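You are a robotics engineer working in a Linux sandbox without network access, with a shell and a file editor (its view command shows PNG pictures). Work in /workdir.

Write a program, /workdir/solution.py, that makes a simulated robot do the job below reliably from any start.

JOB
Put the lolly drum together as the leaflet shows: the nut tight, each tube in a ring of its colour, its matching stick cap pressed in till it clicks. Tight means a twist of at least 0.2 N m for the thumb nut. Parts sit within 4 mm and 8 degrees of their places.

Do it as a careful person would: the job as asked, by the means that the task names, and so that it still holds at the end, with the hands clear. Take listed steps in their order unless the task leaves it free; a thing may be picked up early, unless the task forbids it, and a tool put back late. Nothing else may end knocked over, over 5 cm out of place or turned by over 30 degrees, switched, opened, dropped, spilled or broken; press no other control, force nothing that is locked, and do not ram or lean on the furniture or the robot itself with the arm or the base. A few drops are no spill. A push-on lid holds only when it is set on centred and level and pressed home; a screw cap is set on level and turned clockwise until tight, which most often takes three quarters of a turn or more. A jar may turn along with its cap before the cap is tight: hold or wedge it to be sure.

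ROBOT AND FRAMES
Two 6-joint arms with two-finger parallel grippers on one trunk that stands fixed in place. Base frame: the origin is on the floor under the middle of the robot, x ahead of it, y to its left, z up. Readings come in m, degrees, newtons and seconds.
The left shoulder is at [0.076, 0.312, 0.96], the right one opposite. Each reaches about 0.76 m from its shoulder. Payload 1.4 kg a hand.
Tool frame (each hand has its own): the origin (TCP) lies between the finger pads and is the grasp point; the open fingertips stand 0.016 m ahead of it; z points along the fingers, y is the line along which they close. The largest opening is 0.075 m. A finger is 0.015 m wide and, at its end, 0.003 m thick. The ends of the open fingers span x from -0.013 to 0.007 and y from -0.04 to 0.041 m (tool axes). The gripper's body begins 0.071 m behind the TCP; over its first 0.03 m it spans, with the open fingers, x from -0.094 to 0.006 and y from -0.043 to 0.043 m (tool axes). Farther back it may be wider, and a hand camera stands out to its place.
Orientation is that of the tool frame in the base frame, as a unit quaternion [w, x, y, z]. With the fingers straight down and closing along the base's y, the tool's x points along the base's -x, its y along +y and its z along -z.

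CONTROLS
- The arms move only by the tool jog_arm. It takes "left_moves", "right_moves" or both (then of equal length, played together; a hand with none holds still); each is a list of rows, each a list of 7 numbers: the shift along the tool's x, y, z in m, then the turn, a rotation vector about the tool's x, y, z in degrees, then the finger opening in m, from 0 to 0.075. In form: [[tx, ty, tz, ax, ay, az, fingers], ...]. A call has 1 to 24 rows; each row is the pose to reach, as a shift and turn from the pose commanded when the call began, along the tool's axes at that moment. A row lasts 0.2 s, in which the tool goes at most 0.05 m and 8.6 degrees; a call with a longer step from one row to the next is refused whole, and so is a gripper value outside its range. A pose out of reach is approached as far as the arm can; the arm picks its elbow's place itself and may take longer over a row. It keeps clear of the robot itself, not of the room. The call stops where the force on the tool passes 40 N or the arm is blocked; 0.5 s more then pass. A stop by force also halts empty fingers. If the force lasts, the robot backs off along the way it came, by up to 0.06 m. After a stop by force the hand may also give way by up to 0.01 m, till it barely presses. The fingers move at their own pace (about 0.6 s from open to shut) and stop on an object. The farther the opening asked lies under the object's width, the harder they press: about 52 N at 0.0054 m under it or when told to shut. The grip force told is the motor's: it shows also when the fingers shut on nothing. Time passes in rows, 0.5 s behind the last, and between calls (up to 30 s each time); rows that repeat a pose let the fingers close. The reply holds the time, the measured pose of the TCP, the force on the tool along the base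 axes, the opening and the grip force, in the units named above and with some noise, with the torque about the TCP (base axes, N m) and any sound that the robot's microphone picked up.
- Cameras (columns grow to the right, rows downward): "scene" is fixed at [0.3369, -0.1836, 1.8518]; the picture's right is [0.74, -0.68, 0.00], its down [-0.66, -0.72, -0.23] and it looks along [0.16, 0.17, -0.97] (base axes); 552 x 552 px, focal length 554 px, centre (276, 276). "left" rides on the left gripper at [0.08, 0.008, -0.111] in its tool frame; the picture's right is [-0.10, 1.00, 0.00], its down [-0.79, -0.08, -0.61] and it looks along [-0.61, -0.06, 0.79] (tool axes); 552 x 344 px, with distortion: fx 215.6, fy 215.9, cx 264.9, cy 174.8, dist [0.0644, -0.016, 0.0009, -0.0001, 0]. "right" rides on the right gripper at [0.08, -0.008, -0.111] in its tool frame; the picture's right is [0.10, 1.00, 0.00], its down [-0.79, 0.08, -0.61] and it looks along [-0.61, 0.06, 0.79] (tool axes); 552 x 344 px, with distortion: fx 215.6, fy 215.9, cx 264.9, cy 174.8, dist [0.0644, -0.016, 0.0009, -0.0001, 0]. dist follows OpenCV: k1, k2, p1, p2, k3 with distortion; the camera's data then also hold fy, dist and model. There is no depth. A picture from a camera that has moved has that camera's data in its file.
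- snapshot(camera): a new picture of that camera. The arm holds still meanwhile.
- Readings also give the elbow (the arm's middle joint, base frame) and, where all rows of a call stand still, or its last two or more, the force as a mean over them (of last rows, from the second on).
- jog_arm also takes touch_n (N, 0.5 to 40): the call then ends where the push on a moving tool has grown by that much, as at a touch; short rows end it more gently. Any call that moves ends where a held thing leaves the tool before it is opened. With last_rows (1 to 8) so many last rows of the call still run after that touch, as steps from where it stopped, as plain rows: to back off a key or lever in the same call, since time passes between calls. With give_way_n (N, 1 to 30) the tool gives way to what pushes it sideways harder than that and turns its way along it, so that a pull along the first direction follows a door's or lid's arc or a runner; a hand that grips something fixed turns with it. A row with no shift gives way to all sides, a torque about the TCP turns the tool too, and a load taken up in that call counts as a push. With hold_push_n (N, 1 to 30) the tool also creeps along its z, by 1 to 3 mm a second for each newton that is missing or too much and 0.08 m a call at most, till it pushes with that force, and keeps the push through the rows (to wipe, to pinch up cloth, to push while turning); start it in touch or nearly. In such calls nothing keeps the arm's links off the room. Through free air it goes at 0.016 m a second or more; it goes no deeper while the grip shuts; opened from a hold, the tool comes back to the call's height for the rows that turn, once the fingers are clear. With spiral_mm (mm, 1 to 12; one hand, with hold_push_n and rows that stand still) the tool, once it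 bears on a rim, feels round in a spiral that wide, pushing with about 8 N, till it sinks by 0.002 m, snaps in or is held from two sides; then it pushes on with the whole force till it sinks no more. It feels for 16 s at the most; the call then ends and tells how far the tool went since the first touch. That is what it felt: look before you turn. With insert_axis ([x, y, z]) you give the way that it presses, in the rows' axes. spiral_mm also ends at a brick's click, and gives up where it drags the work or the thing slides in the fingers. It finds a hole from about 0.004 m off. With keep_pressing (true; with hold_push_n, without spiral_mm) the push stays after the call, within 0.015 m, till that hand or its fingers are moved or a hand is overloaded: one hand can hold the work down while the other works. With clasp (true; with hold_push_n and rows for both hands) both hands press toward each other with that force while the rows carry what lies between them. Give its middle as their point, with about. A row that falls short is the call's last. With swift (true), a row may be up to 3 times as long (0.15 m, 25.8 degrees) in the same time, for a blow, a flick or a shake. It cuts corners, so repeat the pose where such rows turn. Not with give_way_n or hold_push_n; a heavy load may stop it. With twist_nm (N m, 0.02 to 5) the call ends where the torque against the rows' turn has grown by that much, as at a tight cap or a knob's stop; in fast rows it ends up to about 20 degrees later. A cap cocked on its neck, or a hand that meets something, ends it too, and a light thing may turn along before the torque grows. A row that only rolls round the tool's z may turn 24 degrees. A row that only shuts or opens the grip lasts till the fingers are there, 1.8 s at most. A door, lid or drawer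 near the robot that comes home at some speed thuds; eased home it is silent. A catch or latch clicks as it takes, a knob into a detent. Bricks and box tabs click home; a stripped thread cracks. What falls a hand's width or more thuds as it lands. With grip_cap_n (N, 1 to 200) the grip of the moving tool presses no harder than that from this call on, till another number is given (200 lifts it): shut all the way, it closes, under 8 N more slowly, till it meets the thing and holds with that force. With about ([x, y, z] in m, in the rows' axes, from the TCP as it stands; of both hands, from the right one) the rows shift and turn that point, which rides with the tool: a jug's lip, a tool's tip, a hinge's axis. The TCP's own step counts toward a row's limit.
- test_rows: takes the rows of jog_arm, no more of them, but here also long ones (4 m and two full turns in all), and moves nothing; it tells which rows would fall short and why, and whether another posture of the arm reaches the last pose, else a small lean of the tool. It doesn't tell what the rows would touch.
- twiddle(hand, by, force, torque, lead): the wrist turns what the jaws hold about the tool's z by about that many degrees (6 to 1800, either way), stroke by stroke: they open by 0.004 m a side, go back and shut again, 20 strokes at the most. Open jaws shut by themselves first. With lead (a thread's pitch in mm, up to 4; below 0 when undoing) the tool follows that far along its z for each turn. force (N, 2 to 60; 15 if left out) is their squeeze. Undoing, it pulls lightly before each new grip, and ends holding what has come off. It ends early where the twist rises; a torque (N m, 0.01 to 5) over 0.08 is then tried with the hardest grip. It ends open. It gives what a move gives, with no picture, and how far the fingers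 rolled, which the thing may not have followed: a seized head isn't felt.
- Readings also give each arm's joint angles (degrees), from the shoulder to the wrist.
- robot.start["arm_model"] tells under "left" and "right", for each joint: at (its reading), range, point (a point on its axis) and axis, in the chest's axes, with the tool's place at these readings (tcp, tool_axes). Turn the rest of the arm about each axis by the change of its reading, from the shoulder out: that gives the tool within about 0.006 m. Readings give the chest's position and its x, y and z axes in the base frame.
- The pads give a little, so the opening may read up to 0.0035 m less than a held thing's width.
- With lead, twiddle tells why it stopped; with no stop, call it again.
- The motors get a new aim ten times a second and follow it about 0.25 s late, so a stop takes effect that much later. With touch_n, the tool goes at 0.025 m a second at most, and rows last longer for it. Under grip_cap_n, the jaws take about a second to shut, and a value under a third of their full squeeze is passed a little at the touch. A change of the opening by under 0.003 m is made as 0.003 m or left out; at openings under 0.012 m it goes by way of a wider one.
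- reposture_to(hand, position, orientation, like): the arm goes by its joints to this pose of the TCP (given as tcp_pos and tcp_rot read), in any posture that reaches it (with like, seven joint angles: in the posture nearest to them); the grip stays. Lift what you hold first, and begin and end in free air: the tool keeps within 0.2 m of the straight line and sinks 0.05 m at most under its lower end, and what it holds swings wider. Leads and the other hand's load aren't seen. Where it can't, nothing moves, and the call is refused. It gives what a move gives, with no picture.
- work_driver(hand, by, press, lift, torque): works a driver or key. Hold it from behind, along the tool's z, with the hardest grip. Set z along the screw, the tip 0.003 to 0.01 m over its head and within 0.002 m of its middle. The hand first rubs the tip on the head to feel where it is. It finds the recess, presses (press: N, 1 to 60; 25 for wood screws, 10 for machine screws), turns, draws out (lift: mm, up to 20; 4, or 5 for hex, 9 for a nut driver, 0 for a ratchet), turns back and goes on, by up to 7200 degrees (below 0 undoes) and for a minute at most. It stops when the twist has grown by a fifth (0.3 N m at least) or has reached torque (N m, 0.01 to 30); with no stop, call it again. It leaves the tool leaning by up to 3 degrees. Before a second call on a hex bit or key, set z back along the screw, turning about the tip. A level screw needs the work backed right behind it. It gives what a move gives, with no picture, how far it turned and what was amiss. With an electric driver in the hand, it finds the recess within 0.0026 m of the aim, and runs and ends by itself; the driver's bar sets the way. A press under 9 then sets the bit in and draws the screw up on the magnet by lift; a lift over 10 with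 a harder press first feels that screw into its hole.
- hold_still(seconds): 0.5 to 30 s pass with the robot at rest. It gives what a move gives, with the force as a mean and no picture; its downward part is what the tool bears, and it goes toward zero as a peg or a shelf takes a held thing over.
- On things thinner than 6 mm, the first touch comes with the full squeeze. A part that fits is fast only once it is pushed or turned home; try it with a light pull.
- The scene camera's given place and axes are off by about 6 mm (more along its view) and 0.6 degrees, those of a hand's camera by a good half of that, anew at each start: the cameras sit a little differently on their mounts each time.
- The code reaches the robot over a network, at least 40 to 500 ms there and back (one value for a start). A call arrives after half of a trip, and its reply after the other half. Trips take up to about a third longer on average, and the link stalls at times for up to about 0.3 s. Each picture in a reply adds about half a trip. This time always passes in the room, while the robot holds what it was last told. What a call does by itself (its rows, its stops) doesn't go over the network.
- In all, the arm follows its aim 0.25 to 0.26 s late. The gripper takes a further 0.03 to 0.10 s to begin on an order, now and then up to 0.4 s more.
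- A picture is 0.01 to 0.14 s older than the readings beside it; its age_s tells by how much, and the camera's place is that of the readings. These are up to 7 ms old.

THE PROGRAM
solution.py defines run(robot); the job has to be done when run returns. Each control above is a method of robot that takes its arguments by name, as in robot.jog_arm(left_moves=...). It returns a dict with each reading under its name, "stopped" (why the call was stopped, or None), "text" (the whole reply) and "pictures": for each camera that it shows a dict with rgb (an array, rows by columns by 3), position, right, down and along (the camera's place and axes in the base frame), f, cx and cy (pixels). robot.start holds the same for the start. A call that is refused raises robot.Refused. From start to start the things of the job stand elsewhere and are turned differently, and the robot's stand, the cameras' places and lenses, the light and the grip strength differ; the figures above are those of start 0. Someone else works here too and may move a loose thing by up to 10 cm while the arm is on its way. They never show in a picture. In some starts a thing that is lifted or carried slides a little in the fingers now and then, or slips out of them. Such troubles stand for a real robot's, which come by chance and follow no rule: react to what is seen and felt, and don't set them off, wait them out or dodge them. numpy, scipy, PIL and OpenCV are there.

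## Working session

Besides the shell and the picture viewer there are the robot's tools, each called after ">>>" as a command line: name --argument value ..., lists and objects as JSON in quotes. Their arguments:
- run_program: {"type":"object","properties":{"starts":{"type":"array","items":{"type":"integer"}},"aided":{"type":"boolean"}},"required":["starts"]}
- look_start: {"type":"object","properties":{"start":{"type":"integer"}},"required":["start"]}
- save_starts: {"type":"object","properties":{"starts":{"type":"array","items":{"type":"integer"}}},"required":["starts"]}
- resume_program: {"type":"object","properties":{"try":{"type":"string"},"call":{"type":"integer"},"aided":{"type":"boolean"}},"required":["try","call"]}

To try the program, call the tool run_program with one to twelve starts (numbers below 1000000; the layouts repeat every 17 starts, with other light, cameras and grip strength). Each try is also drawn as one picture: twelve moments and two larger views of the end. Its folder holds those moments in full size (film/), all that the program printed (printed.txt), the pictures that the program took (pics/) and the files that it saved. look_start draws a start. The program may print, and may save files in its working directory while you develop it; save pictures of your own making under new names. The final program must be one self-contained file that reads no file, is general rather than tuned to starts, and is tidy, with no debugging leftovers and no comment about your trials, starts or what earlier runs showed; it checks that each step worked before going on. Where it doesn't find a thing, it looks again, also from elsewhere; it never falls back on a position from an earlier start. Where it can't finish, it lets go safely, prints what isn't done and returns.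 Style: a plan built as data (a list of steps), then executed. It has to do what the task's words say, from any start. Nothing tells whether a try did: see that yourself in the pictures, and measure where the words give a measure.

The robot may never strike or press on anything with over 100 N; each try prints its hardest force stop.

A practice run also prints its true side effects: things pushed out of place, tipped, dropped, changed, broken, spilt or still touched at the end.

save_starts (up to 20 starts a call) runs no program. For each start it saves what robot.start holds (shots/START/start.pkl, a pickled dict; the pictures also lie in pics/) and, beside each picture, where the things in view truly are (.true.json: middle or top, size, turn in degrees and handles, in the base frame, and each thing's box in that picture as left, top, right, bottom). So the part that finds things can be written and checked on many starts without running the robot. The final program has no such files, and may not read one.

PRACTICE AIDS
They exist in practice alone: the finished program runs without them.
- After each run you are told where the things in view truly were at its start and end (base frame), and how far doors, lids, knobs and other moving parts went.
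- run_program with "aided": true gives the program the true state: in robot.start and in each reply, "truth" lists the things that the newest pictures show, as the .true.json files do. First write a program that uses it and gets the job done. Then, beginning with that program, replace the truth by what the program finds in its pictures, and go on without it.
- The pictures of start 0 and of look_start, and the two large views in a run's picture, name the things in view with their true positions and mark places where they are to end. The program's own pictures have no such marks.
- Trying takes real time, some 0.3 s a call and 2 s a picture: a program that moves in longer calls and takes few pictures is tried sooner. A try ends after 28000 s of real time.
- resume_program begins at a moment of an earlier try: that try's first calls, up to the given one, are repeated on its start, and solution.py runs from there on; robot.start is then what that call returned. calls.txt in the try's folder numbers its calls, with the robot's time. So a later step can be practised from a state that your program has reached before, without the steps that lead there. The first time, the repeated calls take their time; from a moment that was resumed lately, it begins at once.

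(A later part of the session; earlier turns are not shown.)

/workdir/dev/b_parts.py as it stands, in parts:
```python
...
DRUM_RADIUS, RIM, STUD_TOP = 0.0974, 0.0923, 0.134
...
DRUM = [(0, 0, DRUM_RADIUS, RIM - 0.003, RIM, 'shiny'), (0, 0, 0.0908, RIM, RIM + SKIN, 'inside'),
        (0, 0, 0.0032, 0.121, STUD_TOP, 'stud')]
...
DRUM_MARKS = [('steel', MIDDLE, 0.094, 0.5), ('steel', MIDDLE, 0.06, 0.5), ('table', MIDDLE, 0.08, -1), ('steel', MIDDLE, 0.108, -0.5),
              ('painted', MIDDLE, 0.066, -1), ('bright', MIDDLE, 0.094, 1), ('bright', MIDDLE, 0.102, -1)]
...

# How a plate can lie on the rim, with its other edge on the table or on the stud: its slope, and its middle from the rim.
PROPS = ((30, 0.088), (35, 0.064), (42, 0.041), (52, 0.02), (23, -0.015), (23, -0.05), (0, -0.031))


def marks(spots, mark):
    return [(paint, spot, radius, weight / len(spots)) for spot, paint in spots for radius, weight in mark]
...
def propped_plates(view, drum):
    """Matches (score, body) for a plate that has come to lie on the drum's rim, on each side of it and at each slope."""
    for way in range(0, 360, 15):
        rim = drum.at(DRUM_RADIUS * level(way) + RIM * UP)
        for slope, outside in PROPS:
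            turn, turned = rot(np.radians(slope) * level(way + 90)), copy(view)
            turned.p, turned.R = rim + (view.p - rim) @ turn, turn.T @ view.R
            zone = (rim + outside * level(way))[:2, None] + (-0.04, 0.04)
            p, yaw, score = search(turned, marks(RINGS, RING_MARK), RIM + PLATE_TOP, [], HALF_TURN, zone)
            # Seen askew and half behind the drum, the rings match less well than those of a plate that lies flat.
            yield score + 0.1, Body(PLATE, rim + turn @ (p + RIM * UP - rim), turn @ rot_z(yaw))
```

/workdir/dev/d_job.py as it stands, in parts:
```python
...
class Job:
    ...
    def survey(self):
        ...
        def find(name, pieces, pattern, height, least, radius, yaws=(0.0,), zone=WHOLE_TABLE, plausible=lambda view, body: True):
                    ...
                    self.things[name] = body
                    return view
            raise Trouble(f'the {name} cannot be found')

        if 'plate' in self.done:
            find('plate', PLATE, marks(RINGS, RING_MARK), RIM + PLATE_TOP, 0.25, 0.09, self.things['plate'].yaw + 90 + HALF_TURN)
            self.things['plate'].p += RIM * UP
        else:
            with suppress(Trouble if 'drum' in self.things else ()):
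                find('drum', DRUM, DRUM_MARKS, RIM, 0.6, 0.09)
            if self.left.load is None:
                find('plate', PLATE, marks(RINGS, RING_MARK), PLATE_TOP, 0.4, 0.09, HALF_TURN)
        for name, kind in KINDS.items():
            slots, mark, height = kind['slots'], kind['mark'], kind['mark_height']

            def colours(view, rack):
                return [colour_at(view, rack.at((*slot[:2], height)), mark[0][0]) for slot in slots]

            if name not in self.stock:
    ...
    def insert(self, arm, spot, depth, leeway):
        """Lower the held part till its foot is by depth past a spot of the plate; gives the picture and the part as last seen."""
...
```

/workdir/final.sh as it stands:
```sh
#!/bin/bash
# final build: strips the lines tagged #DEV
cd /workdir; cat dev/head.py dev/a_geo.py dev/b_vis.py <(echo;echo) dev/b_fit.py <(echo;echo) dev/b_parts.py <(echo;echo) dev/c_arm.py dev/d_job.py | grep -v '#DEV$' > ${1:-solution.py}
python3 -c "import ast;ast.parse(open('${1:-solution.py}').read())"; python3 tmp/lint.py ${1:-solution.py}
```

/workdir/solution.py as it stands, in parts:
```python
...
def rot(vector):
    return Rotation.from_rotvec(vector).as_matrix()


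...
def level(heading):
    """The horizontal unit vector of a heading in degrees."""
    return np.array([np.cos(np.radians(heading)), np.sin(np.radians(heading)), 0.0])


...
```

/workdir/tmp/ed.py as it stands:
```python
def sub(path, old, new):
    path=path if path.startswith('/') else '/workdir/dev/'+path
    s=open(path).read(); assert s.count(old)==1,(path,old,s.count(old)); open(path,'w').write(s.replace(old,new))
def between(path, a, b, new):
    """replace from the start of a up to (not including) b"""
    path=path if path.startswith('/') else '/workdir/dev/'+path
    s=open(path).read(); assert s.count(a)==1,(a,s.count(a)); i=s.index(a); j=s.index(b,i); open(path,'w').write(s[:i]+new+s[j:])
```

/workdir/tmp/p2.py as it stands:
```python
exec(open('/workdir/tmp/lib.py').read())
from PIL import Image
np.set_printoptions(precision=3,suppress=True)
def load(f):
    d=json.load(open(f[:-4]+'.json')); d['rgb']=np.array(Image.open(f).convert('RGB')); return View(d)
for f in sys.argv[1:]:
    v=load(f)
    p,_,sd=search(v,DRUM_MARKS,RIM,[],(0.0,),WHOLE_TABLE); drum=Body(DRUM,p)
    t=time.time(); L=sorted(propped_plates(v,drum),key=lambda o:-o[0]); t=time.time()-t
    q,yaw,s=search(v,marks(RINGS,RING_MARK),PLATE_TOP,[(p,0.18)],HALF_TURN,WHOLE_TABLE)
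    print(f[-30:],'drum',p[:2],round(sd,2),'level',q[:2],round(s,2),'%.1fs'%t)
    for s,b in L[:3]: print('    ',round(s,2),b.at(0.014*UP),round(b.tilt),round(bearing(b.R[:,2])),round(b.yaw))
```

```bash
cd /workdir && for s in 1 0 13 7 100 8 4 2; do echo "## $s"; awk '/TRICK/,0' runs/043_start$s/log.txt | grep -E "TRICK|survey (plate|drum)|plate at|choose|shut|TROUBLE|plate sits|halted|STOP" | cut -c1-200; done
```

```text
## 1
[18 32s] TRICK 0.185 [([0.654, 0.246, 0.734], -88.0, 0)] [([0.618, 0.05, 0.787], -102.0, 0)]
[18 32s] TROUBLE dropped @ step
[23 44s] survey drum [606.  50. 720.] 0 0 1.14
[23 44s] survey plate [644. 250. 720.] -87 0 0.78
[25 54s] choose left [644. 250. 744.] [ 56. -50.  50.] ahead -5
[28 61s] plate at [656.  242.3 717.2] [12.  -7.7 -2.8] 0 0.96 True [([0.654, 0.246, 0.734], -88.0, 0)]
[33 68s] shut [ 1. -0.  1.] 0.0372 [ 0.3 -0.5 -0.9]
[77 117s] plate sits [ 0.6  0.2 -0.9]
## 0
[17 28s] TRICK 0.17 [([0.636, 0.247, 0.734], -109.0, 0)] [([0.617, 0.057, 0.787], -85.0, 0)]
[17 28s] TROUBLE dropped @ step
[22 40s] survey drum [624.  42. 720.] 0 0 1.08
[22 40s] survey plate [644. 230. 720.] -108 0 0.79
[24 49s] choose left [644. 230. 744.] [ 47. -59.  40.] ahead -7
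[27 55s] plate at [636.  247.1 729.8] [-8.  17.1  9.8] 0 0.95 True [([0.636, 0.247, 0.734], -109.0, 0)]
[32 62s] shut [ 0.  -0.7 -0.5] 0.0376 [-8.2 -1.7  2.2]
[60 91s] plate sits [ 0.5  1.  -0.8]
## 13
[17 31s] TRICK 0.17 [([0.645, 0.246, 0.734], -85.0, 0)] [([0.594, 0.057, 0.787], -90.0, 0)]
[17 31s] TROUBLE dropped @ step
[22 43s] survey drum [590.  50. 720.] 0 0 1.03
[22 43s] survey plate [644. 238. 720.] -84 0 0.74
[24 53s] choose left [644. 238. 744.] [ 58. -66.  50.] ahead -6
[27 60s] plate at [644.5 248.8 727.1] [ 0.5 10.8  7.1] 0 0.96 True [([0.645, 0.246, 0.734], -85.0, 0)]
[33 68s] shut [ 1.4 -0.6  2. ] 0.035 [-2.1  0.4  0.7]
[71 112s] plate sits [ 1.3  1.  -0.7]
## 7
[18 30s] TRICK 0.15 [([0.64, 0.24, 0.734], -96.0, 0)] [([0.589, 0.055, 0.787], -84.0, 0)]
[18 30s] TROUBLE dropped @ step
[23 41s] survey drum [588.  58. 720.] 0 0 1.12
[23 41s] survey plate [640. 242. 720.] -96 0 0.86
[25 50s] choose left [640. 242. 744.] [ 56. -66.  48.] ahead -6
[28 57s] plate at [639.2 241.  726.2] [-0.8 -1.   6.2] 0 0.95 True [([0.64, 0.24, 0.734], -96.0, 0)]
[32 63s] shut [-0.6 -0.  -2.2] 0.0369 [-8.6 -0.3  1.8]
[69 100s] plate sits [ 1.1  0.9 -0.4]
## 100
[18 31s] TRICK 0.15 [([0.647, 0.212, 0.779], -98.0, 30)] [([0.591, 0.039, 0.787], -91.0, 0)]
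[18 31s] TROUBLE dropped @ step
[23 42s] survey drum [588.  30. 720.] 0 0 1.13
[23 42s] survey plate [642.8 197.4 767. ] -98 30 0.88
[25 52s] choose left [645.9 209.  787.8] [46. 14. 46.] ahead -9
[27 58s] plate at [645.5 202.4 771.2] [2.7 5.1 4.2] 29 0.93 True [([0.647, 0.212, 0.779], -98.0, 30)]
[34 66s] shut [-0.9 -0.  -1.5] 0.0373 [-1.8 -0.6  2.7]
[66 99s] plate sits [ 0.1  0.3 -1. ]
## 8
[21 33s] TRICK 0.13 [([0.623, 0.2, 0.785], -103.0, 34)] [([0.593, 0.045, 0.787], -102.0, 0)]
[21 33s] TROUBLE dropped @ step
[26 44s] survey drum [592.  40. 720.] 0 0 1.07
[26 44s] survey plate [622.6 190.1 773.5] -101 35 0.92
[28 54s] choose left [626.2 203.4 793.1] [42.  5. 40.] ahead -10
[30 59s] plate at [621.8 192.3 777.4] [-0.8  2.3  3.9] 34 0.93 True [([0.623, 0.2, 0.785], -103.0, 34)]
[35 65s] shut [-0.5  0.7 -0.9] 0.0371 [-3.3 -0.5  2.1]
[67 98s] plate sits [ 1.3 -0.  -1. ]
## 4
[19 32s] TRICK 0.11 [([0.641, 0.207, 0.779], -89.0, 29)] [([0.596, 0.031, 0.787], -92.0, 0)]
[19 32s] TROUBLE dropped @ step
[24 44s] survey drum [590.  34. 720.] 0 0 1.16
[24 44s] survey plate [636.8 205.1 766.1] -88 30 0.98
[26 54s] choose left [639.9 216.7 786.9] [50. 22. 48.] ahead -8
[28 59s] plate at [635.5 199.4 766.6] [-1.3 -5.7  0.5] 29 0.93 True [([0.641, 0.207, 0.779], -89.0, 29)]
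[32 66s] shut [-0.2  0.  -0.3] 0.037 [0.3 0.6 3.1]
[58 95s] plate sits [ 0.4 -0.7 -0.6]
## 2
[17 29s] TRICK 0.085 [([0.683, 0.22, 0.734], -107.0, 0)] [([0.606, 0.043, 0.787], -99.0, 0)]
[17 29s] TROUBLE dropped @ step
[22 40s] survey drum [598.  56. 720.] 0 0 1.14
[22 40s] survey plate [680. 236. 720.] -108 0 0.83
[24 50s] choose left [680. 236. 744.] [ 47. -36.  42.] ahead -6
[27 57s] plate at [676.9 228.3 728.1] [-3.1 -7.7  8.1] 0 0.96 True [([0.683, 0.22, 0.734], -107.0, 0)]
[31 62s] shut [-1.6 -1.2 -0.1] 0.0353 [-7.7  0.8  3.1]
[54 87s] plate sits [ 0.7  0.3 -0.6]
```

```bash
cd /workdir && python3 - <<'EOF'
import sys; sys.path.insert(0,'tmp')
from ed import *
sub('b_parts.py','''

# How a plate can lie on the rim, with its other edge on the table or on the stud: its slope, and its middle from the rim.
PROPS = ((30, 0.088), (35, 0.064), (42, 0.041), (52, 0.02), (23, -0.015), (23, -0.05), (0, -0.031))
''','\n')
sub('b_parts.py','"""Matches (score, body) for a plate that has come to lie on the drum\'s rim, on each side of it and at each slope."""',
 '"""Matches (score, body) for a plate that slopes from the drum\'s rim to the table, on each side and at several slopes."""')
sub('b_parts.py','for slope, outside in PROPS:','for slope in np.radians((30, 35, 42, 52)):')
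sub('b_parts.py','rot(np.radians(slope) * level(way + 90))','rot(slope * level(way + 90))')
sub('b_parts.py','(rim + outside * level(way))[:2, None]','(rim + (RIM / np.sin(slope) - DRUM_RADIUS) * level(way))[:2, None]')
sub('d_job.py','''            with suppress(Trouble if 'drum' in self.things else ()):
                find('drum', DRUM, DRUM_MARKS, RIM, 0.6, 0.09)
''','''            find('drum', DRUM, DRUM_MARKS, RIM, 0.6, 0.09)
''')
EOF
python3 tmp/p2.py runs/042_start229/pics/{028_scene,031_left}.png; tail -22 dev/b_parts.py; ./final.sh; cp solution.py old/final_044.py
```

```text
42_start229/pics/028_scene.png drum [0.598 0.032] 0.94 level [0.53  0.278] 0.17 1.7s
     0.35 [0.644 0.209 0.779] 30 75 -105
     0.22 [0.645 0.215 0.765] 35 75 -101
     0.21 [0.527 0.235 0.761] 30 105 -138
042_start229/pics/031_left.png drum [0.58  0.042] 0.76 level [ 0.524 -0.32 ] 0.16 1.7s
     0.64 [0.619 0.217 0.772] 35 75 -105
     0.59 [0.611 0.216 0.783] 30 75 -102
     0.39 [0.616 0.218 0.783] 30 90 -104
    best = (None, 0.0, -np.inf)
    for yaw in yaws:
        score, turn = -9 * barred, rot_z(yaw)
        for paint, middle, radius, weight in marks:
            i, j = border + np.rint(turn @ middle / cell).astype(int)[:2]
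            score += weight * rings[paint, radius][i:i + x.shape[0], j:j + x.shape[1]]
        if score.max() > best[2]:
            best = (np.array([x.flat[score.argmax()], y.flat[score.argmax()], TABLE]), yaw, score.max())
    return best


def propped_plates(view, drum):
    """Matches (score, body) for a plate that slopes from the drum's rim to the table, on each side and at several slopes."""
    for way in range(0, 360, 15):
        rim = drum.at(DRUM_RADIUS * level(way) + RIM * UP)
        for slope in np.radians((30, 35, 42, 52)):
            turn, turned = rot(slope * level(way + 90)), copy(view)
            turned.p, turned.R = rim + (view.p - rim) @ turn, turn.T @ view.R
            zone = (rim + (RIM / np.sin(slope) - DRUM_RADIUS) * level(way))[:2, None] + (-0.04, 0.04)
            p, yaw, score = search(turned, marks(RINGS, RING_MARK), RIM + PLATE_TOP, [], HALF_TURN, zone)
            # Seen askew and half behind the drum, the rings match less well than those of a plate that lies flat.
            yield score + 0.1, Body(PLATE, rim + turn @ (p + RIM * UP - rim), turn @ rot_z(yaw))
unused in choose {'heading'}
unused in take_nut {'h'}
```

>>> run_program --starts '[229,212,219]'

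```text
start 229: the program ran to its end; ended at 855 s after 556 calls; force stops 0; side effects: none; picture: runs/044_start229/film.png
truly, at the start (base frame, m): lolly drum middle [0.593, 0.045, 0.787], turned -102.0 degrees; drum plate middle [0.661, 0.301, 0.734], turned -91.0 degrees; red lolly tube middle [0.504, -0.136, 0.774], turned -69.0 degrees; green lolly tube middle [0.444, -0.159, 0.774], turned -69.0 degrees; orange lolly tube middle [0.527, -0.196, 0.774], turned -69.0 degrees; red lolly tube middle [0.49, -0.279, 0.774], turned -69.0 degrees; green lolly tube middle [0.55, -0.256, 0.774], turned -69.0 degrees; orange lolly tube middle [0.467, -0.219, 0.774], turned -69.0 degrees; thumb nut middle [0.431, 0.062, 0.728], turned -74.0 degrees; red stick cap middle [0.443, 0.209, 0.771], turned -95.0 degrees; green stick cap middle [0.499, 0.204, 0.771], turned -95.0 degrees; orange stick cap middle [0.452, 0.317, 0.771], turned -95.0 degrees; red stick cap middle [0.503, 0.258, 0.771], turned -95.0 degrees; green stick cap middle [0.447, 0.263, 0.771], turned -95.0 degrees; orange stick cap middle [0.508, 0.312, 0.771], turned -95.0 degrees; stick holder middle [0.475, 0.261, 0.747], turned -95.0 degrees
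truly, at the end (base frame, m): lolly drum middle [0.472, 0.002, 0.787], turned -102.0 degrees; drum plate middle [0.472, 0.002, 0.826], turned -102.0 degrees; red lolly tube middle [0.459, -0.063, 0.792], turned -81.0 degrees; green lolly tube middle [0.522, -0.041, 0.792], turned -60.0 degrees; orange lolly tube middle [0.409, -0.019, 0.792], turned -43.0 degrees; red lolly tube middle [0.486, 0.067, 0.792], turned -32.0 degrees; green lolly tube middle [0.424, 0.046, 0.792], turned -8.0 degrees; orange lolly tube middle [0.535, 0.023, 0.792], turned -5.0 degrees; thumb nut middle [0.472, 0.002, 0.848], turned -121.0 degrees; red stick cap middle [0.459, -0.063, 0.828], turned -120.0 degrees; green stick cap middle [0.424, 0.046, 0.828], turned -115.0 degrees; orange stick cap middle [0.535, 0.023, 0.828], turned -129.0 degrees; red stick cap middle [0.486, 0.067, 0.828], turned -119.0 degrees; green stick cap middle [0.522, -0.041, 0.828], turned -124.0 degrees; orange stick cap middle [0.409, -0.019, 0.828], turned -138.0 degrees; stick holder middle [0.476, 0.261, 0.747], turned -94.0 degrees
The lolly drum is put together.

start 212: the program ran to its end; ended at 823 s after 524 calls; force stops 0; side effects: none; picture: runs/044_start212/film.png
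truly, at the start (base frame, m): lolly drum middle [0.593, 0.045, 0.787], turned -102.0 degrees; drum plate middle [0.661, 0.301, 0.734], turned -91.0 degrees; red lolly tube middle [0.504, -0.136, 0.774], turned -69.0 degrees; green lolly tube middle [0.444, -0.159, 0.774], turned -69.0 degrees; orange lolly tube middle [0.527, -0.196, 0.774], turned -69.0 degrees; red lolly tube middle [0.49, -0.279, 0.774], turned -69.0 degrees; green lolly tube middle [0.55, -0.256, 0.774], turned -69.0 degrees; orange lolly tube middle [0.467, -0.219, 0.774], turned -69.0 degrees; thumb nut middle [0.431, 0.062, 0.728], turned -74.0 degrees; red stick cap middle [0.443, 0.209, 0.771], turned -95.0 degrees; green stick cap middle [0.499, 0.204, 0.771], turned -95.0 degrees; orange stick cap middle [0.452, 0.317, 0.771], turned -95.0 degrees; red stick cap middle [0.503, 0.258, 0.771], turned -95.0 degrees; green stick cap middle [0.447, 0.263, 0.771], turned -95.0 degrees; orange stick cap middle [0.508, 0.312, 0.771], turned -95.0 degrees; stick holder middle [0.475, 0.261, 0.747], turned -95.0 degrees
truly, at the end (base frame, m): lolly drum middle [0.474, 0.001, 0.787], turned -102.0 degrees; drum plate middle [0.473, 0.0, 0.826], turned -102.0 degrees; red lolly tube middle [0.46, -0.064, 0.792], turned -111.0 degrees; green lolly tube middle [0.523, -0.043, 0.792], turned -61.0 degrees; orange lolly tube middle [0.41, -0.02, 0.792], turned -40.0 degrees; red lolly tube middle [0.487, 0.066, 0.792], turned -32.0 degrees; green lolly tube middle [0.423, 0.045, 0.792], turned -9.0 degrees; orange lolly tube middle [0.537, 0.021, 0.792], turned -7.0 degrees; thumb nut middle [0.474, 0.001, 0.848], turned -116.0 degrees; red stick cap middle [0.46, -0.064, 0.828], turned -123.0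 degrees; green stick cap middle [0.423, 0.045, 0.828], turned -116.0 degrees; orange stick cap middle [0.537, 0.021, 0.828], turned -129.0 degrees; red stick cap middle [0.487, 0.066, 0.828], turned -118.0 degrees; green stick cap middle [0.523, -0.043, 0.828], turned -124.0 degrees; orange stick cap middle [0.41, -0.02, 0.828], turned -139.0 degrees; stick holder middle [0.475, 0.261, 0.747], turned -95.0 degrees
The lolly drum is put together.

start 219: the program ran to its end; ended at 799 s after 512 calls; force stops 0; side effects: none; picture: runs/044_start219/film.png
truly, at the start (base frame, m): lolly drum middle [0.591, 0.039, 0.787], turned -91.0 degrees; drum plate middle [0.673, 0.268, 0.734], turned -97.0 degrees; red lolly tube middle [0.576, -0.195, 0.774], turned -120.0 degrees; green lolly tube middle [0.521, -0.163, 0.774], turned -120.0 degrees; orange lolly tube middle [0.544, -0.251, 0.774], turned -120.0 degrees; red lolly tube middle [0.457, -0.274, 0.774], turned -120.0 degrees; green lolly tube middle [0.512, -0.306, 0.774], turned -120.0 degrees; orange lolly tube middle [0.489, -0.219, 0.774], turned -120.0 degrees; thumb nut middle [0.458, 0.038, 0.728], turned -89.0 degrees; red stick cap middle [0.453, 0.255, 0.771], turned -87.0 degrees; green stick cap middle [0.509, 0.258, 0.771], turned -87.0 degrees; orange stick cap middle [0.447, 0.363, 0.771], turned -87.0 degrees; red stick cap middle [0.506, 0.312, 0.771], turned -87.0 degrees; green stick cap middle [0.45, 0.309, 0.771], turned -87.0 degrees; orange stick cap middle [0.503, 0.366, 0.771], turned -87.0 degrees; stick holder middle [0.478, 0.311, 0.747], turned -87.0 degrees
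truly, at the end (base frame, m): lolly drum middle [0.48, -0.003, 0.787], turned -104.0 degrees; drum plate middle [0.48, -0.003, 0.826], turned -102.0 degrees; red lolly tube middle [0.466, -0.067, 0.792], turned -101.0 degrees; green lolly tube middle [0.431, 0.042, 0.792], turned -100.0 degrees; orange lolly tube middle [0.417, -0.022, 0.792], turned -92.0 degrees; red lolly tube middle [0.494, 0.061, 0.792], turned -84.0 degrees; green lolly tube middle [0.529, -0.047, 0.792], turned -126.0 degrees; orange lolly tube middle [0.542, 0.017, 0.792], turned -104.0 degrees; thumb nut middle [0.48, -0.003, 0.848], turned -168.0 degrees; red stick cap middle [0.466, -0.067, 0.828], turned -120.0 degrees; green stick cap middle [0.431, 0.042, 0.828], turned -116.0 degrees; orange stick cap middle [0.542, 0.017, 0.828], turned -128.0 degrees; red stick cap middle [0.494, 0.061, 0.828], turned -66.0 degrees; green stick cap middle [0.529, -0.047, 0.828], turned -124.0 degrees; orange stick cap middle [0.417, -0.022, 0.828], turned -142.0 degrees; stick holder middle [0.478, 0.311, 0.747], turned -86.0 degrees
The lolly drum is put together.
```

>>> run_program --starts '[236,237,238,239,240,241,242,243,244,245,246,247]'

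```text
start 236: the program ran to its end; ended at 1003 s after 572 calls; force stops 0; side effects: none; picture: runs/045_start236/film.png
truly, at the start (base frame, m): lolly drum middle [0.591, 0.04, 0.787], turned -91.0 degrees; drum plate middle [0.673, 0.268, 0.734], turned -97.0 degrees; red lolly tube middle [0.576, -0.195, 0.774], turned -120.0 degrees; green lolly tube middle [0.521, -0.163, 0.774], turned -120.0 degrees; orange lolly tube middle [0.544, -0.25, 0.774], turned -120.0 degrees; red lolly tube middle [0.457, -0.274, 0.774], turned -120.0 degrees; green lolly tube middle [0.513, -0.306, 0.774], turned -120.0 degrees; orange lolly tube middle [0.489, -0.218, 0.774], turned -120.0 degrees; thumb nut middle [0.458, 0.039, 0.728], turned -89.0 degrees; red stick cap middle [0.453, 0.255, 0.771], turned -87.0 degrees; green stick cap middle [0.509, 0.259, 0.771], turned -87.0 degrees; orange stick cap middle [0.447, 0.363, 0.771], turned -87.0 degrees; red stick cap middle [0.506, 0.313, 0.771], turned -87.0 degrees; green stick cap middle [0.45, 0.309, 0.771], turned -87.0 degrees; orange stick cap middle [0.503, 0.366, 0.771], turned -87.0 degrees; stick holder middle [0.478, 0.311, 0.747], turned -87.0 degrees
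truly, at the end (base frame, m): lolly drum middle [0.479, -0.006, 0.787], turned -95.0 degrees; drum plate middle [0.479, -0.006, 0.826], turned -93.0 degrees; red lolly tube middle [0.475, -0.071, 0.792], turned -118.0 degrees; green lolly tube middle [0.423, 0.03, 0.792], turned -93.0 degrees; orange lolly tube middle [0.419, -0.036, 0.792], turned -89.0 degrees; red lolly tube middle [0.482, 0.061, 0.792], turned -82.0 degrees; green lolly tube middle [0.534, -0.043, 0.792], turned -112.0 degrees; orange lolly tube middle [0.538, 0.023, 0.792], turned -104.0 degrees; thumb nut middle [0.479, -0.006, 0.848], turned -146.0 degrees; red stick cap middle [0.475, -0.071, 0.828], turned -119.0 degrees; green stick cap middle [0.423, 0.03, 0.828], turned -116.0 degrees; orange stick cap middle [0.538, 0.023, 0.828], turned -129.0 degrees; red stick cap middle [0.482, 0.061, 0.828], turned -170.0 degrees; green stick cap middle [0.534, -0.043, 0.828], turned -122.0 degrees; orange stick cap middle [0.419, -0.036, 0.828], turned -86.0 degrees; stick holder middle [0.478, 0.312, 0.747], turned -87.0 degrees
Trying to press stick cap 5 into a tube of its colour: the cap has not clicked.
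The lolly drum is put together.

start 237: the program ran to its end; ended at 954 s after 571 calls; force stops 0; side effects: none; picture: runs/045_start237/film.png
truly, at the start (base frame, m): lolly drum middle [0.597, 0.048, 0.787], turned -96.0 degrees; drum plate middle [0.634, 0.328, 0.734], turned -90.0 degrees; red lolly tube middle [0.498, -0.154, 0.774], turned -91.0 degrees; green lolly tube middle [0.434, -0.153, 0.774], turned -91.0 degrees; orange lolly tube middle [0.497, -0.218, 0.774], turned -91.0 degrees; red lolly tube middle [0.432, -0.281, 0.774], turned -91.0 degrees; green lolly tube middle [0.496, -0.282, 0.774], turned -91.0 degrees; orange lolly tube middle [0.433, -0.217, 0.774], turned -91.0 degrees; thumb nut middle [0.446, -0.031, 0.728], turned -110.0 degrees; red stick cap middle [0.43, 0.215, 0.771], turned -93.0 degrees; green stick cap middle [0.486, 0.212, 0.771], turned -93.0 degrees; orange stick cap middle [0.435, 0.323, 0.771], turned -93.0 degrees; red stick cap middle [0.489, 0.266, 0.771], turned -93.0 degrees; green stick cap middle [0.433, 0.269, 0.771], turned -93.0 degrees; orange stick cap middle [0.491, 0.32, 0.771], turned -93.0 degrees; stick holder middle [0.461, 0.268, 0.747], turned -93.0 degrees
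truly, at the end (base frame, m): lolly drum middle [0.476, 0.0, 0.787], turned -95.0 degrees; drum plate middle [0.475, -0.001, 0.826], turned -94.0 degrees; red lolly tube middle [0.471, -0.066, 0.792], turned -95.0 degrees; green lolly tube middle [0.53, -0.037, 0.792], turned -96.0 degrees; orange lolly tube middle [0.415, -0.029, 0.792], turned -69.0 degrees; red lolly tube middle [0.479, 0.066, 0.792], turned -54.0 degrees; green lolly tube middle [0.421, 0.037, 0.792], turned -28.0 degrees; orange lolly tube middle [0.535, 0.028, 0.792], turned -106.0 degrees; thumb nut middle [0.476, 0.0, 0.848], turned -123.0 degrees; red stick cap middle [0.471, -0.066, 0.828], turned -117.0 degrees; green stick cap middle [0.421, 0.037, 0.828], turned -115.0 degrees; orange stick cap middle [0.535, 0.028, 0.828], turned -128.0 degrees; red stick cap middle [0.479, 0.066, 0.828], turned -95.0 degrees; green stick cap middle [0.53, -0.037, 0.828], turned -122.0 degrees; orange stick cap middle [0.415, -0.029, 0.828], turned -120.0 degrees; stick holder middle [0.461, 0.268, 0.747], turned -93.0 degrees
The lolly drum is put together.

start 238: the program ran to its end; ended at 872 s after 515 calls; force stops 0; side effects: none; picture: runs/045_start238/film.png
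truly, at the start (base frame, m): lolly drum middle [0.617, 0.057, 0.787], turned -85.0 degrees; drum plate middle [0.658, 0.321, 0.734], turned -99.0 degrees; red lolly tube middle [0.501, -0.102, 0.774], turned -83.0 degrees; green lolly tube middle [0.438, -0.11, 0.774], turned -83.0 degrees; orange lolly tube middle [0.509, -0.166, 0.774], turned -83.0 degrees; red lolly tube middle [0.452, -0.237, 0.774], turned -83.0 degrees; green lolly tube middle [0.516, -0.23, 0.774], turned -83.0 degrees; orange lolly tube middle [0.445, -0.173, 0.774], turned -83.0 degrees; thumb nut middle [0.446, 0.043, 0.728], turned -113.0 degrees; red stick cap middle [0.449, 0.217, 0.771], turned -84.0 degrees; green stick cap middle [0.505, 0.223, 0.771], turned -84.0 degrees; orange stick cap middle [0.438, 0.324, 0.771], turned -84.0 degrees; red stick cap middle [0.499, 0.277, 0.771], turned -84.0 degrees; green stick cap middle [0.443, 0.271, 0.771], turned -84.0 degrees; orange stick cap middle [0.493, 0.33, 0.771], turned -84.0 degrees; stick holder middle [0.471, 0.274, 0.747], turned -84.0 degrees
truly, at the end (base frame, m): lolly drum middle [0.476, 0.035, 0.787], turned -82.0 degrees; drum plate middle [0.475, 0.035, 0.826], turned -82.0 degrees; red lolly tube middle [0.486, -0.03, 0.792], turned -85.0 degrees; green lolly tube middle [0.536, 0.011, 0.792], turned -91.0 degrees; orange lolly tube middle [0.423, -0.005, 0.792], turned -61.0 degrees; red lolly tube middle [0.465, 0.101, 0.792], turned -16.0 degrees; green lolly tube middle [0.414, 0.06, 0.792], turned -25.0 degrees; orange lolly tube middle [0.528, 0.076, 0.792], turned -100.0 degrees; thumb nut middle [0.476, 0.035, 0.848], turned -101.0 degrees; red stick cap middle [0.486, -0.03, 0.828], turned -109.0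 degrees; green stick cap middle [0.414, 0.06, 0.828], turned -110.0 degrees; orange stick cap middle [0.528, 0.076, 0.828], turned -111.0 degrees; red stick cap middle [0.465, 0.101, 0.828], turned -161.0 degrees; green stick cap middle [0.536, 0.011, 0.828], turned -63.0 degrees; orange stick cap middle [0.423, -0.005, 0.828], turned -167.0 degrees; stick holder middle [0.471, 0.274, 0.747], turned -83.0 degrees
The lolly drum is put together.

start 239: the program ran to its end; ended at 795 s after 479 calls; force stops 0; side effects: none; picture: runs/045_start239/film.png
truly, at the start (base frame, m): lolly drum middle [0.618, 0.05, 0.787], turned -102.0 degrees; drum plate middle [0.675, 0.307, 0.734], turned -85.0 degrees; red lolly tube middle [0.542, -0.152, 0.774], turned -110.0 degrees; green lolly tube middle [0.482, -0.13, 0.774], turned -110.0 degrees; orange lolly tube middle [0.52, -0.212, 0.774], turned -110.0 degrees; red lolly tube middle [0.438, -0.25, 0.774], turned -110.0 degrees; green lolly tube middle [0.498, -0.272, 0.774], turned -110.0 degrees; orange lolly tube middle [0.46, -0.19, 0.774], turned -110.0 degrees; thumb nut middle [0.465, -0.016, 0.728], turned -66.0 degrees; red stick cap middle [0.458, 0.214, 0.771], turned -76.0 degrees; green stick cap middle [0.513, 0.227, 0.771], turned -76.0 degrees; orange stick cap middle [0.432, 0.319, 0.771], turned -76.0 degrees; red stick cap middle [0.499, 0.28, 0.771], turned -76.0 degrees; green stick cap middle [0.445, 0.266, 0.771], turned -76.0 degrees; orange stick cap middle [0.486, 0.332, 0.771], turned -76.0 degrees; stick holder middle [0.472, 0.273, 0.747], turned -76.0 degrees
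truly, at the end (base frame, m): lolly drum middle [0.475, 0.036, 0.787], turned -103.0 degrees; drum plate middle [0.474, 0.036, 0.826], turned -103.0 degrees; red lolly tube middle [0.459, -0.028, 0.792], turned -86.0 degrees; green lolly tube middle [0.425, 0.081, 0.792], turned -86.0 degrees; orange lolly tube middle [0.412, 0.016, 0.792], turned -78.0 degrees; red lolly tube middle [0.488, 0.101, 0.792], turned -70.0 degrees; green lolly tube middle [0.524, -0.009, 0.792], turned -73.0 degrees; orange lolly tube middle [0.537, 0.055, 0.792], turned -106.0 degrees; thumb nut middle [0.475, 0.036, 0.848], turned -66.0 degrees; red stick cap middle [0.459, -0.028, 0.828], turned -104.0 degrees; green stick cap middle [0.425, 0.081, 0.828], turned -98.0 degrees; orange stick cap middle [0.537, 0.055, 0.828], turned -104.0 degrees; red stick cap middle [0.488, 0.101, 0.828], turned -75.0 degrees; green stick cap middle [0.524, -0.009, 0.828], turned -46.0 degrees; orange stick cap middle [0.412, 0.016, 0.828], turned -118.0 degrees; stick holder middle [0.472, 0.273, 0.747], turned -76.0 degrees
The lolly drum is put together.

start 240: the program ran to its end; ended at 834 s after 506 calls; force stops 0; side effects: none; picture: runs/045_start240/film.png
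truly, at the start (base frame, m): lolly drum middle [0.606, 0.043, 0.787], turned -99.0 degrees; drum plate middle [0.661, 0.316, 0.734], turned -81.0 degrees; red lolly tube middle [0.548, -0.146, 0.774], turned -108.0 degrees; green lolly tube middle [0.487, -0.126, 0.774], turned -108.0 degrees; orange lolly tube middle [0.529, -0.207, 0.774], turned -108.0 degrees; red lolly tube middle [0.448, -0.248, 0.774], turned -108.0 degrees; green lolly tube middle [0.509, -0.268, 0.774], turned -108.0 degrees; orange lolly tube middle [0.468, -0.187, 0.774], turned -108.0 degrees; thumb nut middle [0.416, 0.021, 0.728], turned -84.0 degrees; red stick cap middle [0.437, 0.245, 0.771], turned -92.0 degrees; green stick cap middle [0.493, 0.242, 0.771], turned -92.0 degrees; orange stick cap middle [0.442, 0.353, 0.771], turned -92.0 degrees; red stick cap middle [0.495, 0.296, 0.771], turned -92.0 degrees; green stick cap middle [0.439, 0.299, 0.771], turned -92.0 degrees; orange stick cap middle [0.498, 0.35, 0.771], turned -92.0 degrees; stick holder middle [0.467, 0.298, 0.747], turned -92.0 degrees
truly, at the end (base frame, m): lolly drum middle [0.471, 0.052, 0.787], turned -97.0 degrees; drum plate middle [0.471, 0.052, 0.826], turned -98.0 degrees; red lolly tube middle [0.462, -0.012, 0.792], turned -92.0 degrees; green lolly tube middle [0.418, 0.093, 0.792], turned -82.0 degrees; orange lolly tube middle [0.409, 0.027, 0.792], turned -75.0 degrees; red lolly tube middle [0.479, 0.118, 0.792], turned -68.0 degrees; green lolly tube middle [0.523, 0.012, 0.792], turned -85.0 degrees; orange lolly tube middle [0.532, 0.077, 0.792], turned -97.0 degrees; thumb nut middle [0.471, 0.052, 0.848], turned -84.0 degrees; red stick cap middle [0.462, -0.012, 0.828], turned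 -121.0 degrees; green stick cap middle [0.418, 0.093, 0.828], turned -115.0 degrees; orange stick cap middle [0.532, 0.077, 0.828], turned -126.0 degrees; red stick cap middle [0.479, 0.118, 0.828], turned 172.0 degrees; green stick cap middle [0.523, 0.012, 0.828], turned -178.0 degrees; orange stick cap middle [0.409, 0.027, 0.828], turned -138.0 degrees; stick holder middle [0.467, 0.298, 0.747], turned -92.0 degrees
The lolly drum is put together.

start 241: the program ran to its end; ended at 835 s after 551 calls; force stops 0; side effects: none; picture: runs/045_start241/film.png
truly, at the start (base frame, m): lolly drum middle [0.6, 0.047, 0.787], turned -79.0 degrees; drum plate middle [0.654, 0.309, 0.734], turned -96.0 degrees; red lolly tube middle [0.623, -0.158, 0.774], turned -122.0 degrees; green lolly tube middle [0.569, -0.124, 0.774], turned -122.0 degrees; orange lolly tube middle [0.589, -0.212, 0.774], turned -122.0 degrees; red lolly tube middle [0.501, -0.233, 0.774], turned -122.0 degrees; green lolly tube middle [0.556, -0.266, 0.774], turned -122.0 degrees; orange lolly tube middle [0.535, -0.178, 0.774], turned -122.0 degrees; thumb nut middle [0.418, -0.076, 0.728], turned -104.0 degrees; red stick cap middle [0.433, 0.232, 0.771], turned -93.0 degrees; green stick cap middle [0.489, 0.229, 0.771], turned -93.0 degrees; orange stick cap middle [0.44, 0.34, 0.771], turned -93.0 degrees; red stick cap middle [0.492, 0.283, 0.771], turned -93.0 degrees; green stick cap middle [0.436, 0.286, 0.771], turned -93.0 degrees; orange stick cap middle [0.496, 0.336, 0.771], turned -93.0 degrees; stick holder middle [0.464, 0.284, 0.747], turned -93.0 degrees
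truly, at the end (base frame, m): lolly drum middle [0.472, 0.072, 0.787], turned -92.0 degrees; drum plate middle [0.472, 0.073, 0.826], turned -92.0 degrees; red lolly tube middle [0.47, 0.006, 0.792], turned -108.0 degrees; green lolly tube middle [0.416, 0.107, 0.792], turned -91.0 degrees; orange lolly tube middle [0.413, 0.042, 0.792], turned -88.0 degrees; red lolly tube middle [0.473, 0.139, 0.792], turned -71.0 degrees; green lolly tube middle [0.528, 0.039, 0.792], turned -99.0 degrees; orange lolly tube middle [0.529, 0.103, 0.792], turned -105.0 degrees; thumb nut middle [0.472, 0.072, 0.848], turned -123.0 degrees; red stick cap middle [0.47, 0.006, 0.828], turned -119.0 degrees; green stick cap middle [0.416, 0.107, 0.828], turned -111.0 degrees; orange stick cap middle [0.529, 0.103, 0.828], turned -124.0 degrees; red stick cap middle [0.473, 0.139, 0.828], turned -152.0 degrees; green stick cap middle [0.528, 0.039, 0.828], turned -62.0 degrees; orange stick cap middle [0.413, 0.042, 0.828], turned -137.0 degrees; stick holder middle [0.464, 0.285, 0.747], turned -93.0 degrees
The lolly drum is put together.

start 242: the program ran to its end; ended at 859 s after 580 calls; force stops 0; side effects: none; picture: runs/045_start242/film.png
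truly, at the start (base frame, m): lolly drum middle [0.596, 0.031, 0.787], turned -92.0 degrees; drum plate middle [0.666, 0.283, 0.734], turned -92.0 degrees; red lolly tube middle [0.522, -0.158, 0.774], turned -96.0 degrees; green lolly tube middle [0.458, -0.151, 0.774], turned -96.0 degrees; orange lolly tube middle [0.515, -0.221, 0.774], turned -96.0 degrees; red lolly tube middle [0.444, -0.278, 0.774], turned -96.0 degrees; green lolly tube middle [0.508, -0.285, 0.774], turned -96.0 degrees; orange lolly tube middle [0.451, -0.215, 0.774], turned -96.0 degrees; thumb nut middle [0.425, 0.033, 0.728], turned -69.0 degrees; red stick cap middle [0.451, 0.213, 0.771], turned -88.0 degrees; green stick cap middle [0.507, 0.215, 0.771], turned -88.0 degrees; orange stick cap middle [0.448, 0.321, 0.771], turned -88.0 degrees; red stick cap middle [0.506, 0.269, 0.771], turned -88.0 degrees; green stick cap middle [0.45, 0.267, 0.771], turned -88.0 degrees; orange stick cap middle [0.504, 0.323, 0.771], turned -88.0 degrees; stick holder middle [0.478, 0.268, 0.747], turned -88.0 degrees
truly, at the end (base frame, m): lolly drum middle [0.479, -0.008, 0.787], turned -100.0 degrees; drum plate middle [0.479, -0.008, 0.826], turned -97.0 degrees; red lolly tube middle [0.471, -0.074, 0.792], turned -105.0 degrees; green lolly tube middle [0.532, -0.049, 0.792], turned -106.0 degrees; orange lolly tube middle [0.418, -0.033, 0.792], turned -70.0 degrees; red lolly tube middle [0.487, 0.057, 0.792], turned -58.0 degrees; green lolly tube middle [0.426, 0.031, 0.792], turned -77.0 degrees; orange lolly tube middle [0.54, 0.018, 0.792], turned -104.0 degrees; thumb nut middle [0.479, -0.008, 0.848], turned -90.0 degrees; red stick cap middle [0.471, -0.074, 0.828],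 turned -117.0 degrees; green stick cap middle [0.426, 0.031, 0.828], turned -112.0 degrees; orange stick cap middle [0.54, 0.018, 0.828], turned -121.0 degrees; red stick cap middle [0.487, 0.057, 0.828], turned -69.0 degrees; green stick cap middle [0.532, -0.049, 0.828], turned -126.0 degrees; orange stick cap middle [0.418, -0.033, 0.828], turned -136.0 degrees; stick holder middle [0.478, 0.269, 0.747], turned -88.0 degrees
Trying to press stick cap 5 into a tube of its colour: the cap has not clicked.
The lolly drum is put together.

start 243: the program ran to its end; ended at 833 s after 511 calls; force stops 0; side effects: none; picture: runs/045_start243/film.png
truly, at the start (base frame, m): lolly drum middle [0.568, 0.042, 0.787], turned -89.0 degrees; drum plate middle [0.658, 0.266, 0.734], turned -88.0 degrees; red lolly tube middle [0.512, -0.151, 0.774], turned -73.0 degrees; green lolly tube middle [0.451, -0.17, 0.774], turned -73.0 degrees; orange lolly tube middle [0.531, -0.213, 0.774], turned -73.0 degrees; red lolly tube middle [0.489, -0.293, 0.774], turned -73.0 degrees; green lolly tube middle [0.55, -0.274, 0.774], turned -73.0 degrees; orange lolly tube middle [0.47, -0.231, 0.774], turned -73.0 degrees; thumb nut middle [0.432, 0.05, 0.728], turned -114.0 degrees; red stick cap middle [0.433, 0.2, 0.771], turned -103.0 degrees; green stick cap middle [0.488, 0.187, 0.771], turned -103.0 degrees; orange stick cap middle [0.458, 0.305, 0.771], turned -103.0 degrees; red stick cap middle [0.5, 0.24, 0.771], turned -103.0 degrees; green stick cap middle [0.446, 0.253, 0.771], turned -103.0 degrees; orange stick cap middle [0.513, 0.292, 0.771], turned -103.0 degrees; stick holder middle [0.473, 0.246, 0.747], turned -103.0 degrees
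truly, at the end (base frame, m): lolly drum middle [0.476, -0.005, 0.787], turned -93.0 degrees; drum plate middle [0.476, -0.005, 0.826], turned -91.0 degrees; red lolly tube middle [0.475, -0.072, 0.792], turned -92.0 degrees; green lolly tube middle [0.533, -0.038, 0.792], turned -71.0 degrees; orange lolly tube middle [0.418, -0.038, 0.792], turned -47.0 degrees; red lolly tube middle [0.477, 0.06, 0.792], turned -30.0 degrees; green lolly tube middle [0.419, 0.029, 0.792], turned -25.0 degrees; orange lolly tube middle [0.534, 0.027, 0.792], turned -6.0 degrees; thumb nut middle [0.476, -0.005, 0.848], turned -166.0 degrees; red stick cap middle [0.475, -0.072, 0.828], turned -116.0 degrees; green stick cap middle [0.419, 0.029, 0.828], turned -125.0 degrees; orange stick cap middle [0.534, 0.027, 0.828], turned -134.0 degrees; red stick cap middle [0.477, 0.06, 0.828], turned -95.0 degrees; green stick cap middle [0.533, -0.038, 0.828], turned -127.0 degrees; orange stick cap middle [0.418, -0.038, 0.828], turned -124.0 degrees; stick holder middle [0.473, 0.246, 0.747], turned -103.0 degrees
The lolly drum is put together.

start 244: the program ran to its end; ended at 985 s after 524 calls; force stops 0; side effects: none; picture: runs/045_start244/film.png
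truly, at the start (base frame, m): lolly drum middle [0.608, 0.041, 0.787], turned -97.0 degrees; drum plate middle [0.668, 0.284, 0.734], turned -93.0 degrees; red lolly tube middle [0.543, -0.159, 0.774], turned -107.0 degrees; green lolly tube middle [0.482, -0.141, 0.774], turned -107.0 degrees; orange lolly tube middle [0.524, -0.221, 0.774], turned -107.0 degrees; red lolly tube middle [0.444, -0.263, 0.774], turned -107.0 degrees; green lolly tube middle [0.505, -0.282, 0.774], turned -107.0 degrees; orange lolly tube middle [0.463, -0.202, 0.774], turned -107.0 degrees; thumb nut middle [0.464, -0.062, 0.728], turned -100.0 degrees; red stick cap middle [0.448, 0.222, 0.771], turned -92.0 degrees; green stick cap middle [0.504, 0.22, 0.771], turned -92.0 degrees; orange stick cap middle [0.452, 0.33, 0.771], turned -92.0 degrees; red stick cap middle [0.506, 0.274, 0.771], turned -92.0 degrees; green stick cap middle [0.45, 0.276, 0.771], turned -92.0 degrees; orange stick cap middle [0.508, 0.328, 0.771], turned -92.0 degrees; stick holder middle [0.478, 0.275, 0.747], turned -92.0 degrees
truly, at the end (base frame, m): lolly drum middle [0.475, 0.014, 0.787], turned -96.0 degrees; drum plate middle [0.475, 0.013, 0.826], turned -95.0 degrees; red lolly tube middle [0.469, -0.053, 0.792], turned -106.0 degrees; green lolly tube middle [0.421, 0.052, 0.792], turned -85.0 degrees; orange lolly tube middle [0.415, -0.015, 0.792], turned -78.0 degrees; red lolly tube middle [0.481, 0.079, 0.792], turned -67.0 degrees; green lolly tube middle [0.529, -0.025, 0.792], turned -117.0 degrees; orange lolly tube middle [0.536, 0.041, 0.792], turned -104.0 degrees; thumb nut middle [0.475, 0.014, 0.848], turned -78.0 degrees; red stick cap middle [0.469, -0.053, 0.828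], turned -122.0 degrees; green stick cap middle [0.421, 0.052, 0.828], turned -116.0 degrees; orange stick cap middle [0.536, 0.041, 0.828], turned -126.0 degrees; red stick cap middle [0.481, 0.079, 0.828], turned -103.0 degrees; green stick cap middle [0.529, -0.025, 0.828], turned -122.0 degrees; orange stick cap middle [0.415, -0.015, 0.828], turned -114.0 degrees; stick holder middle [0.478, 0.275, 0.747], turned -92.0 degrees
The lolly drum is put together.

start 245: the program ran to its end; ended at 899 s after 552 calls; force stops 0; side effects: none; picture: runs/045_start245/film.png
truly, at the start (base frame, m): lolly drum middle [0.589, 0.055, 0.787], turned -84.0 degrees; drum plate middle [0.664, 0.293, 0.734], turned -89.0 degrees; red lolly tube middle [0.531, -0.14, 0.774], turned -71.0 degrees; green lolly tube middle [0.471, -0.16, 0.774], turned -71.0 degrees; orange lolly tube middle [0.552, -0.2, 0.774], turned -71.0 degrees; red lolly tube middle [0.512, -0.281, 0.774], turned -71.0 degrees; green lolly tube middle [0.572, -0.261, 0.774], turned -71.0 degrees; orange lolly tube middle [0.491, -0.221, 0.774], turned -71.0 degrees; thumb nut middle [0.424, 0.028, 0.728], turned -70.0 degrees; red stick cap middle [0.441, 0.219, 0.771], turned -100.0 degrees; green stick cap middle [0.496, 0.21, 0.771], turned -100.0 degrees; orange stick cap middle [0.46, 0.326, 0.771], turned -100.0 degrees; red stick cap middle [0.506, 0.263, 0.771], turned -100.0 degrees; green stick cap middle [0.45, 0.273, 0.771], turned -100.0 degrees; orange stick cap middle [0.515, 0.316, 0.771], turned -100.0 degrees; stick holder middle [0.478, 0.268, 0.747], turned -100.0 degrees
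truly, at the end (base frame, m): lolly drum middle [0.478, -0.008, 0.787], turned -91.0 degrees; drum plate middle [0.478, -0.008, 0.826], turned -89.0 degrees; red lolly tube middle [0.48, -0.074, 0.792], turned -90.0 degrees; green lolly tube middle [0.535, -0.04, 0.792], turned -68.0 degrees; orange lolly tube middle [0.42, -0.041, 0.792], turned -45.0 degrees; red lolly tube middle [0.475, 0.058, 0.792], turned -35.0 degrees; green lolly tube middle [0.42, 0.025, 0.792], turned -29.0 degrees; orange lolly tube middle [0.534, 0.027, 0.792], turned -7.0 degrees; thumb nut middle [0.478, -0.008, 0.848], turned -137.0 degrees; red stick cap middle [0.48, -0.074, 0.828], turned -130.0 degrees; green stick cap middle [0.42, 0.025, 0.828], turned -125.0 degrees; orange stick cap middle [0.534, 0.027, 0.828], turned -138.0 degrees; red stick cap middle [0.475, 0.058, 0.828], turned -165.0 degrees; green stick cap middle [0.535, -0.04, 0.828], turned -123.0 degrees; orange stick cap middle [0.42, -0.041, 0.828], turned 178.0 degrees; stick holder middle [0.478, 0.268, 0.747], turned -100.0 degrees
The lolly drum is put together.

start 246: the program ran to its end; ended at 812 s after 499 calls; force stops 0; side effects: none; picture: runs/045_start246/film.png
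truly, at the start (base frame, m): lolly drum middle [0.593, 0.045, 0.787], turned -102.0 degrees; drum plate middle [0.661, 0.301, 0.734], turned -91.0 degrees; red lolly tube middle [0.504, -0.136, 0.774], turned -69.0 degrees; green lolly tube middle [0.444, -0.159, 0.774], turned -69.0 degrees; orange lolly tube middle [0.527, -0.196, 0.774], turned -69.0 degrees; red lolly tube middle [0.49, -0.279, 0.774], turned -69.0 degrees; green lolly tube middle [0.55, -0.256, 0.774], turned -69.0 degrees; orange lolly tube middle [0.467, -0.219, 0.774], turned -69.0 degrees; thumb nut middle [0.431, 0.062, 0.728], turned -74.0 degrees; red stick cap middle [0.443, 0.209, 0.771], turned -95.0 degrees; green stick cap middle [0.499, 0.204, 0.771], turned -95.0 degrees; orange stick cap middle [0.452, 0.317, 0.771], turned -95.0 degrees; red stick cap middle [0.503, 0.258, 0.771], turned -95.0 degrees; green stick cap middle [0.447, 0.263, 0.771], turned -95.0 degrees; orange stick cap middle [0.508, 0.312, 0.771], turned -95.0 degrees; stick holder middle [0.475, 0.261, 0.747], turned -95.0 degrees
truly, at the end (base frame, m): lolly drum middle [0.472, 0.022, 0.787], turned -107.0 degrees; drum plate middle [0.472, 0.022, 0.826], turned -104.0 degrees; red lolly tube middle [0.456, -0.041, 0.792], turned -37.0 degrees; green lolly tube middle [0.519, -0.023, 0.792], turned -59.0 degrees; orange lolly tube middle [0.408, 0.004, 0.792], turned -40.0 degrees; red lolly tube middle [0.487, 0.086, 0.792], turned -31.0 degrees; green lolly tube middle [0.424, 0.069, 0.792], turned -8.0 degrees; orange lolly tube middle [0.535, 0.041, 0.792], turned -1.0 degrees; thumb nut middle [0.472, 0.022, 0.848], turned -115.0 degrees; red stick cap middle [0.456, -0.041, 0.828], turned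 -121.0 degrees; green stick cap middle [0.424, 0.069, 0.828], turned -114.0 degrees; orange stick cap middle [0.535, 0.041, 0.828], turned -129.0 degrees; red stick cap middle [0.487, 0.086, 0.828], turned -115.0 degrees; green stick cap middle [0.519, -0.023, 0.828], turned -123.0 degrees; orange stick cap middle [0.408, 0.004, 0.828], turned -137.0 degrees; stick holder middle [0.475, 0.261, 0.747], turned -95.0 degrees
The lolly drum is put together.

start 247: the program ran to its end; ended at 933 s after 606 calls; force stops 0; side effects: none; picture: runs/045_start247/film.png
truly, at the start (base frame, m): lolly drum middle [0.592, 0.045, 0.787], turned -86.0 degrees; drum plate middle [0.653, 0.272, 0.734], turned -91.0 degrees; red lolly tube middle [0.58, -0.181, 0.774], turned -106.0 degrees; green lolly tube middle [0.519, -0.164, 0.774], turned -106.0 degrees; orange lolly tube middle [0.563, -0.243, 0.774], turned -106.0 degrees; red lolly tube middle [0.484, -0.287, 0.774], turned -106.0 degrees; green lolly tube middle [0.546, -0.304, 0.774], turned -106.0 degrees; orange lolly tube middle [0.501, -0.225, 0.774], turned -106.0 degrees; thumb nut middle [0.45, 0.122, 0.728], turned -110.0 degrees; red stick cap middle [0.432, 0.222, 0.771], turned -95.0 degrees; green stick cap middle [0.487, 0.218, 0.771], turned -95.0 degrees; orange stick cap middle [0.44, 0.33, 0.771], turned -95.0 degrees; red stick cap middle [0.492, 0.272, 0.771], turned -95.0 degrees; green stick cap middle [0.436, 0.276, 0.771], turned -95.0 degrees; orange stick cap middle [0.496, 0.326, 0.771], turned -95.0 degrees; stick holder middle [0.464, 0.274, 0.747], turned -95.0 degrees
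truly, at the end (base frame, m): lolly drum middle [0.477, -0.008, 0.787], turned -94.0 degrees; drum plate middle [0.477, -0.008, 0.826], turned -92.0 degrees; red lolly tube middle [0.474, -0.074, 0.792], turned -87.0 degrees; green lolly tube middle [0.533, -0.043, 0.792], turned -100.0 degrees; orange lolly tube middle [0.419, -0.038, 0.792], turned -78.0 degrees; red lolly tube middle [0.478, 0.059, 0.792], turned -69.0 degrees; green lolly tube middle [0.42, 0.027, 0.792], turned -80.0 degrees; orange lolly tube middle [0.536, 0.024, 0.792], turned -105.0 degrees; thumb nut middle [0.477, -0.008, 0.848], turned -140.0 degrees; red stick cap middle [0.474, -0.074, 0.828], turned -123.0 degrees; green stick cap middle [0.42, 0.027, 0.828], turned -120.0 degrees; orange stick cap middle [0.536, 0.024, 0.828], turned -128.0 degrees; red stick cap middle [0.478, 0.059, 0.828], turned -157.0 degrees; green stick cap middle [0.533, -0.043, 0.828], turned -128.0 degrees; orange stick cap middle [0.419, -0.038, 0.828], turned -164.0 degrees; stick holder middle [0.464, 0.275, 0.747], turned -94.0 degrees
Trying to put the plate on the post: a part has slipped out of the left hand.
The lolly drum is put together.
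```

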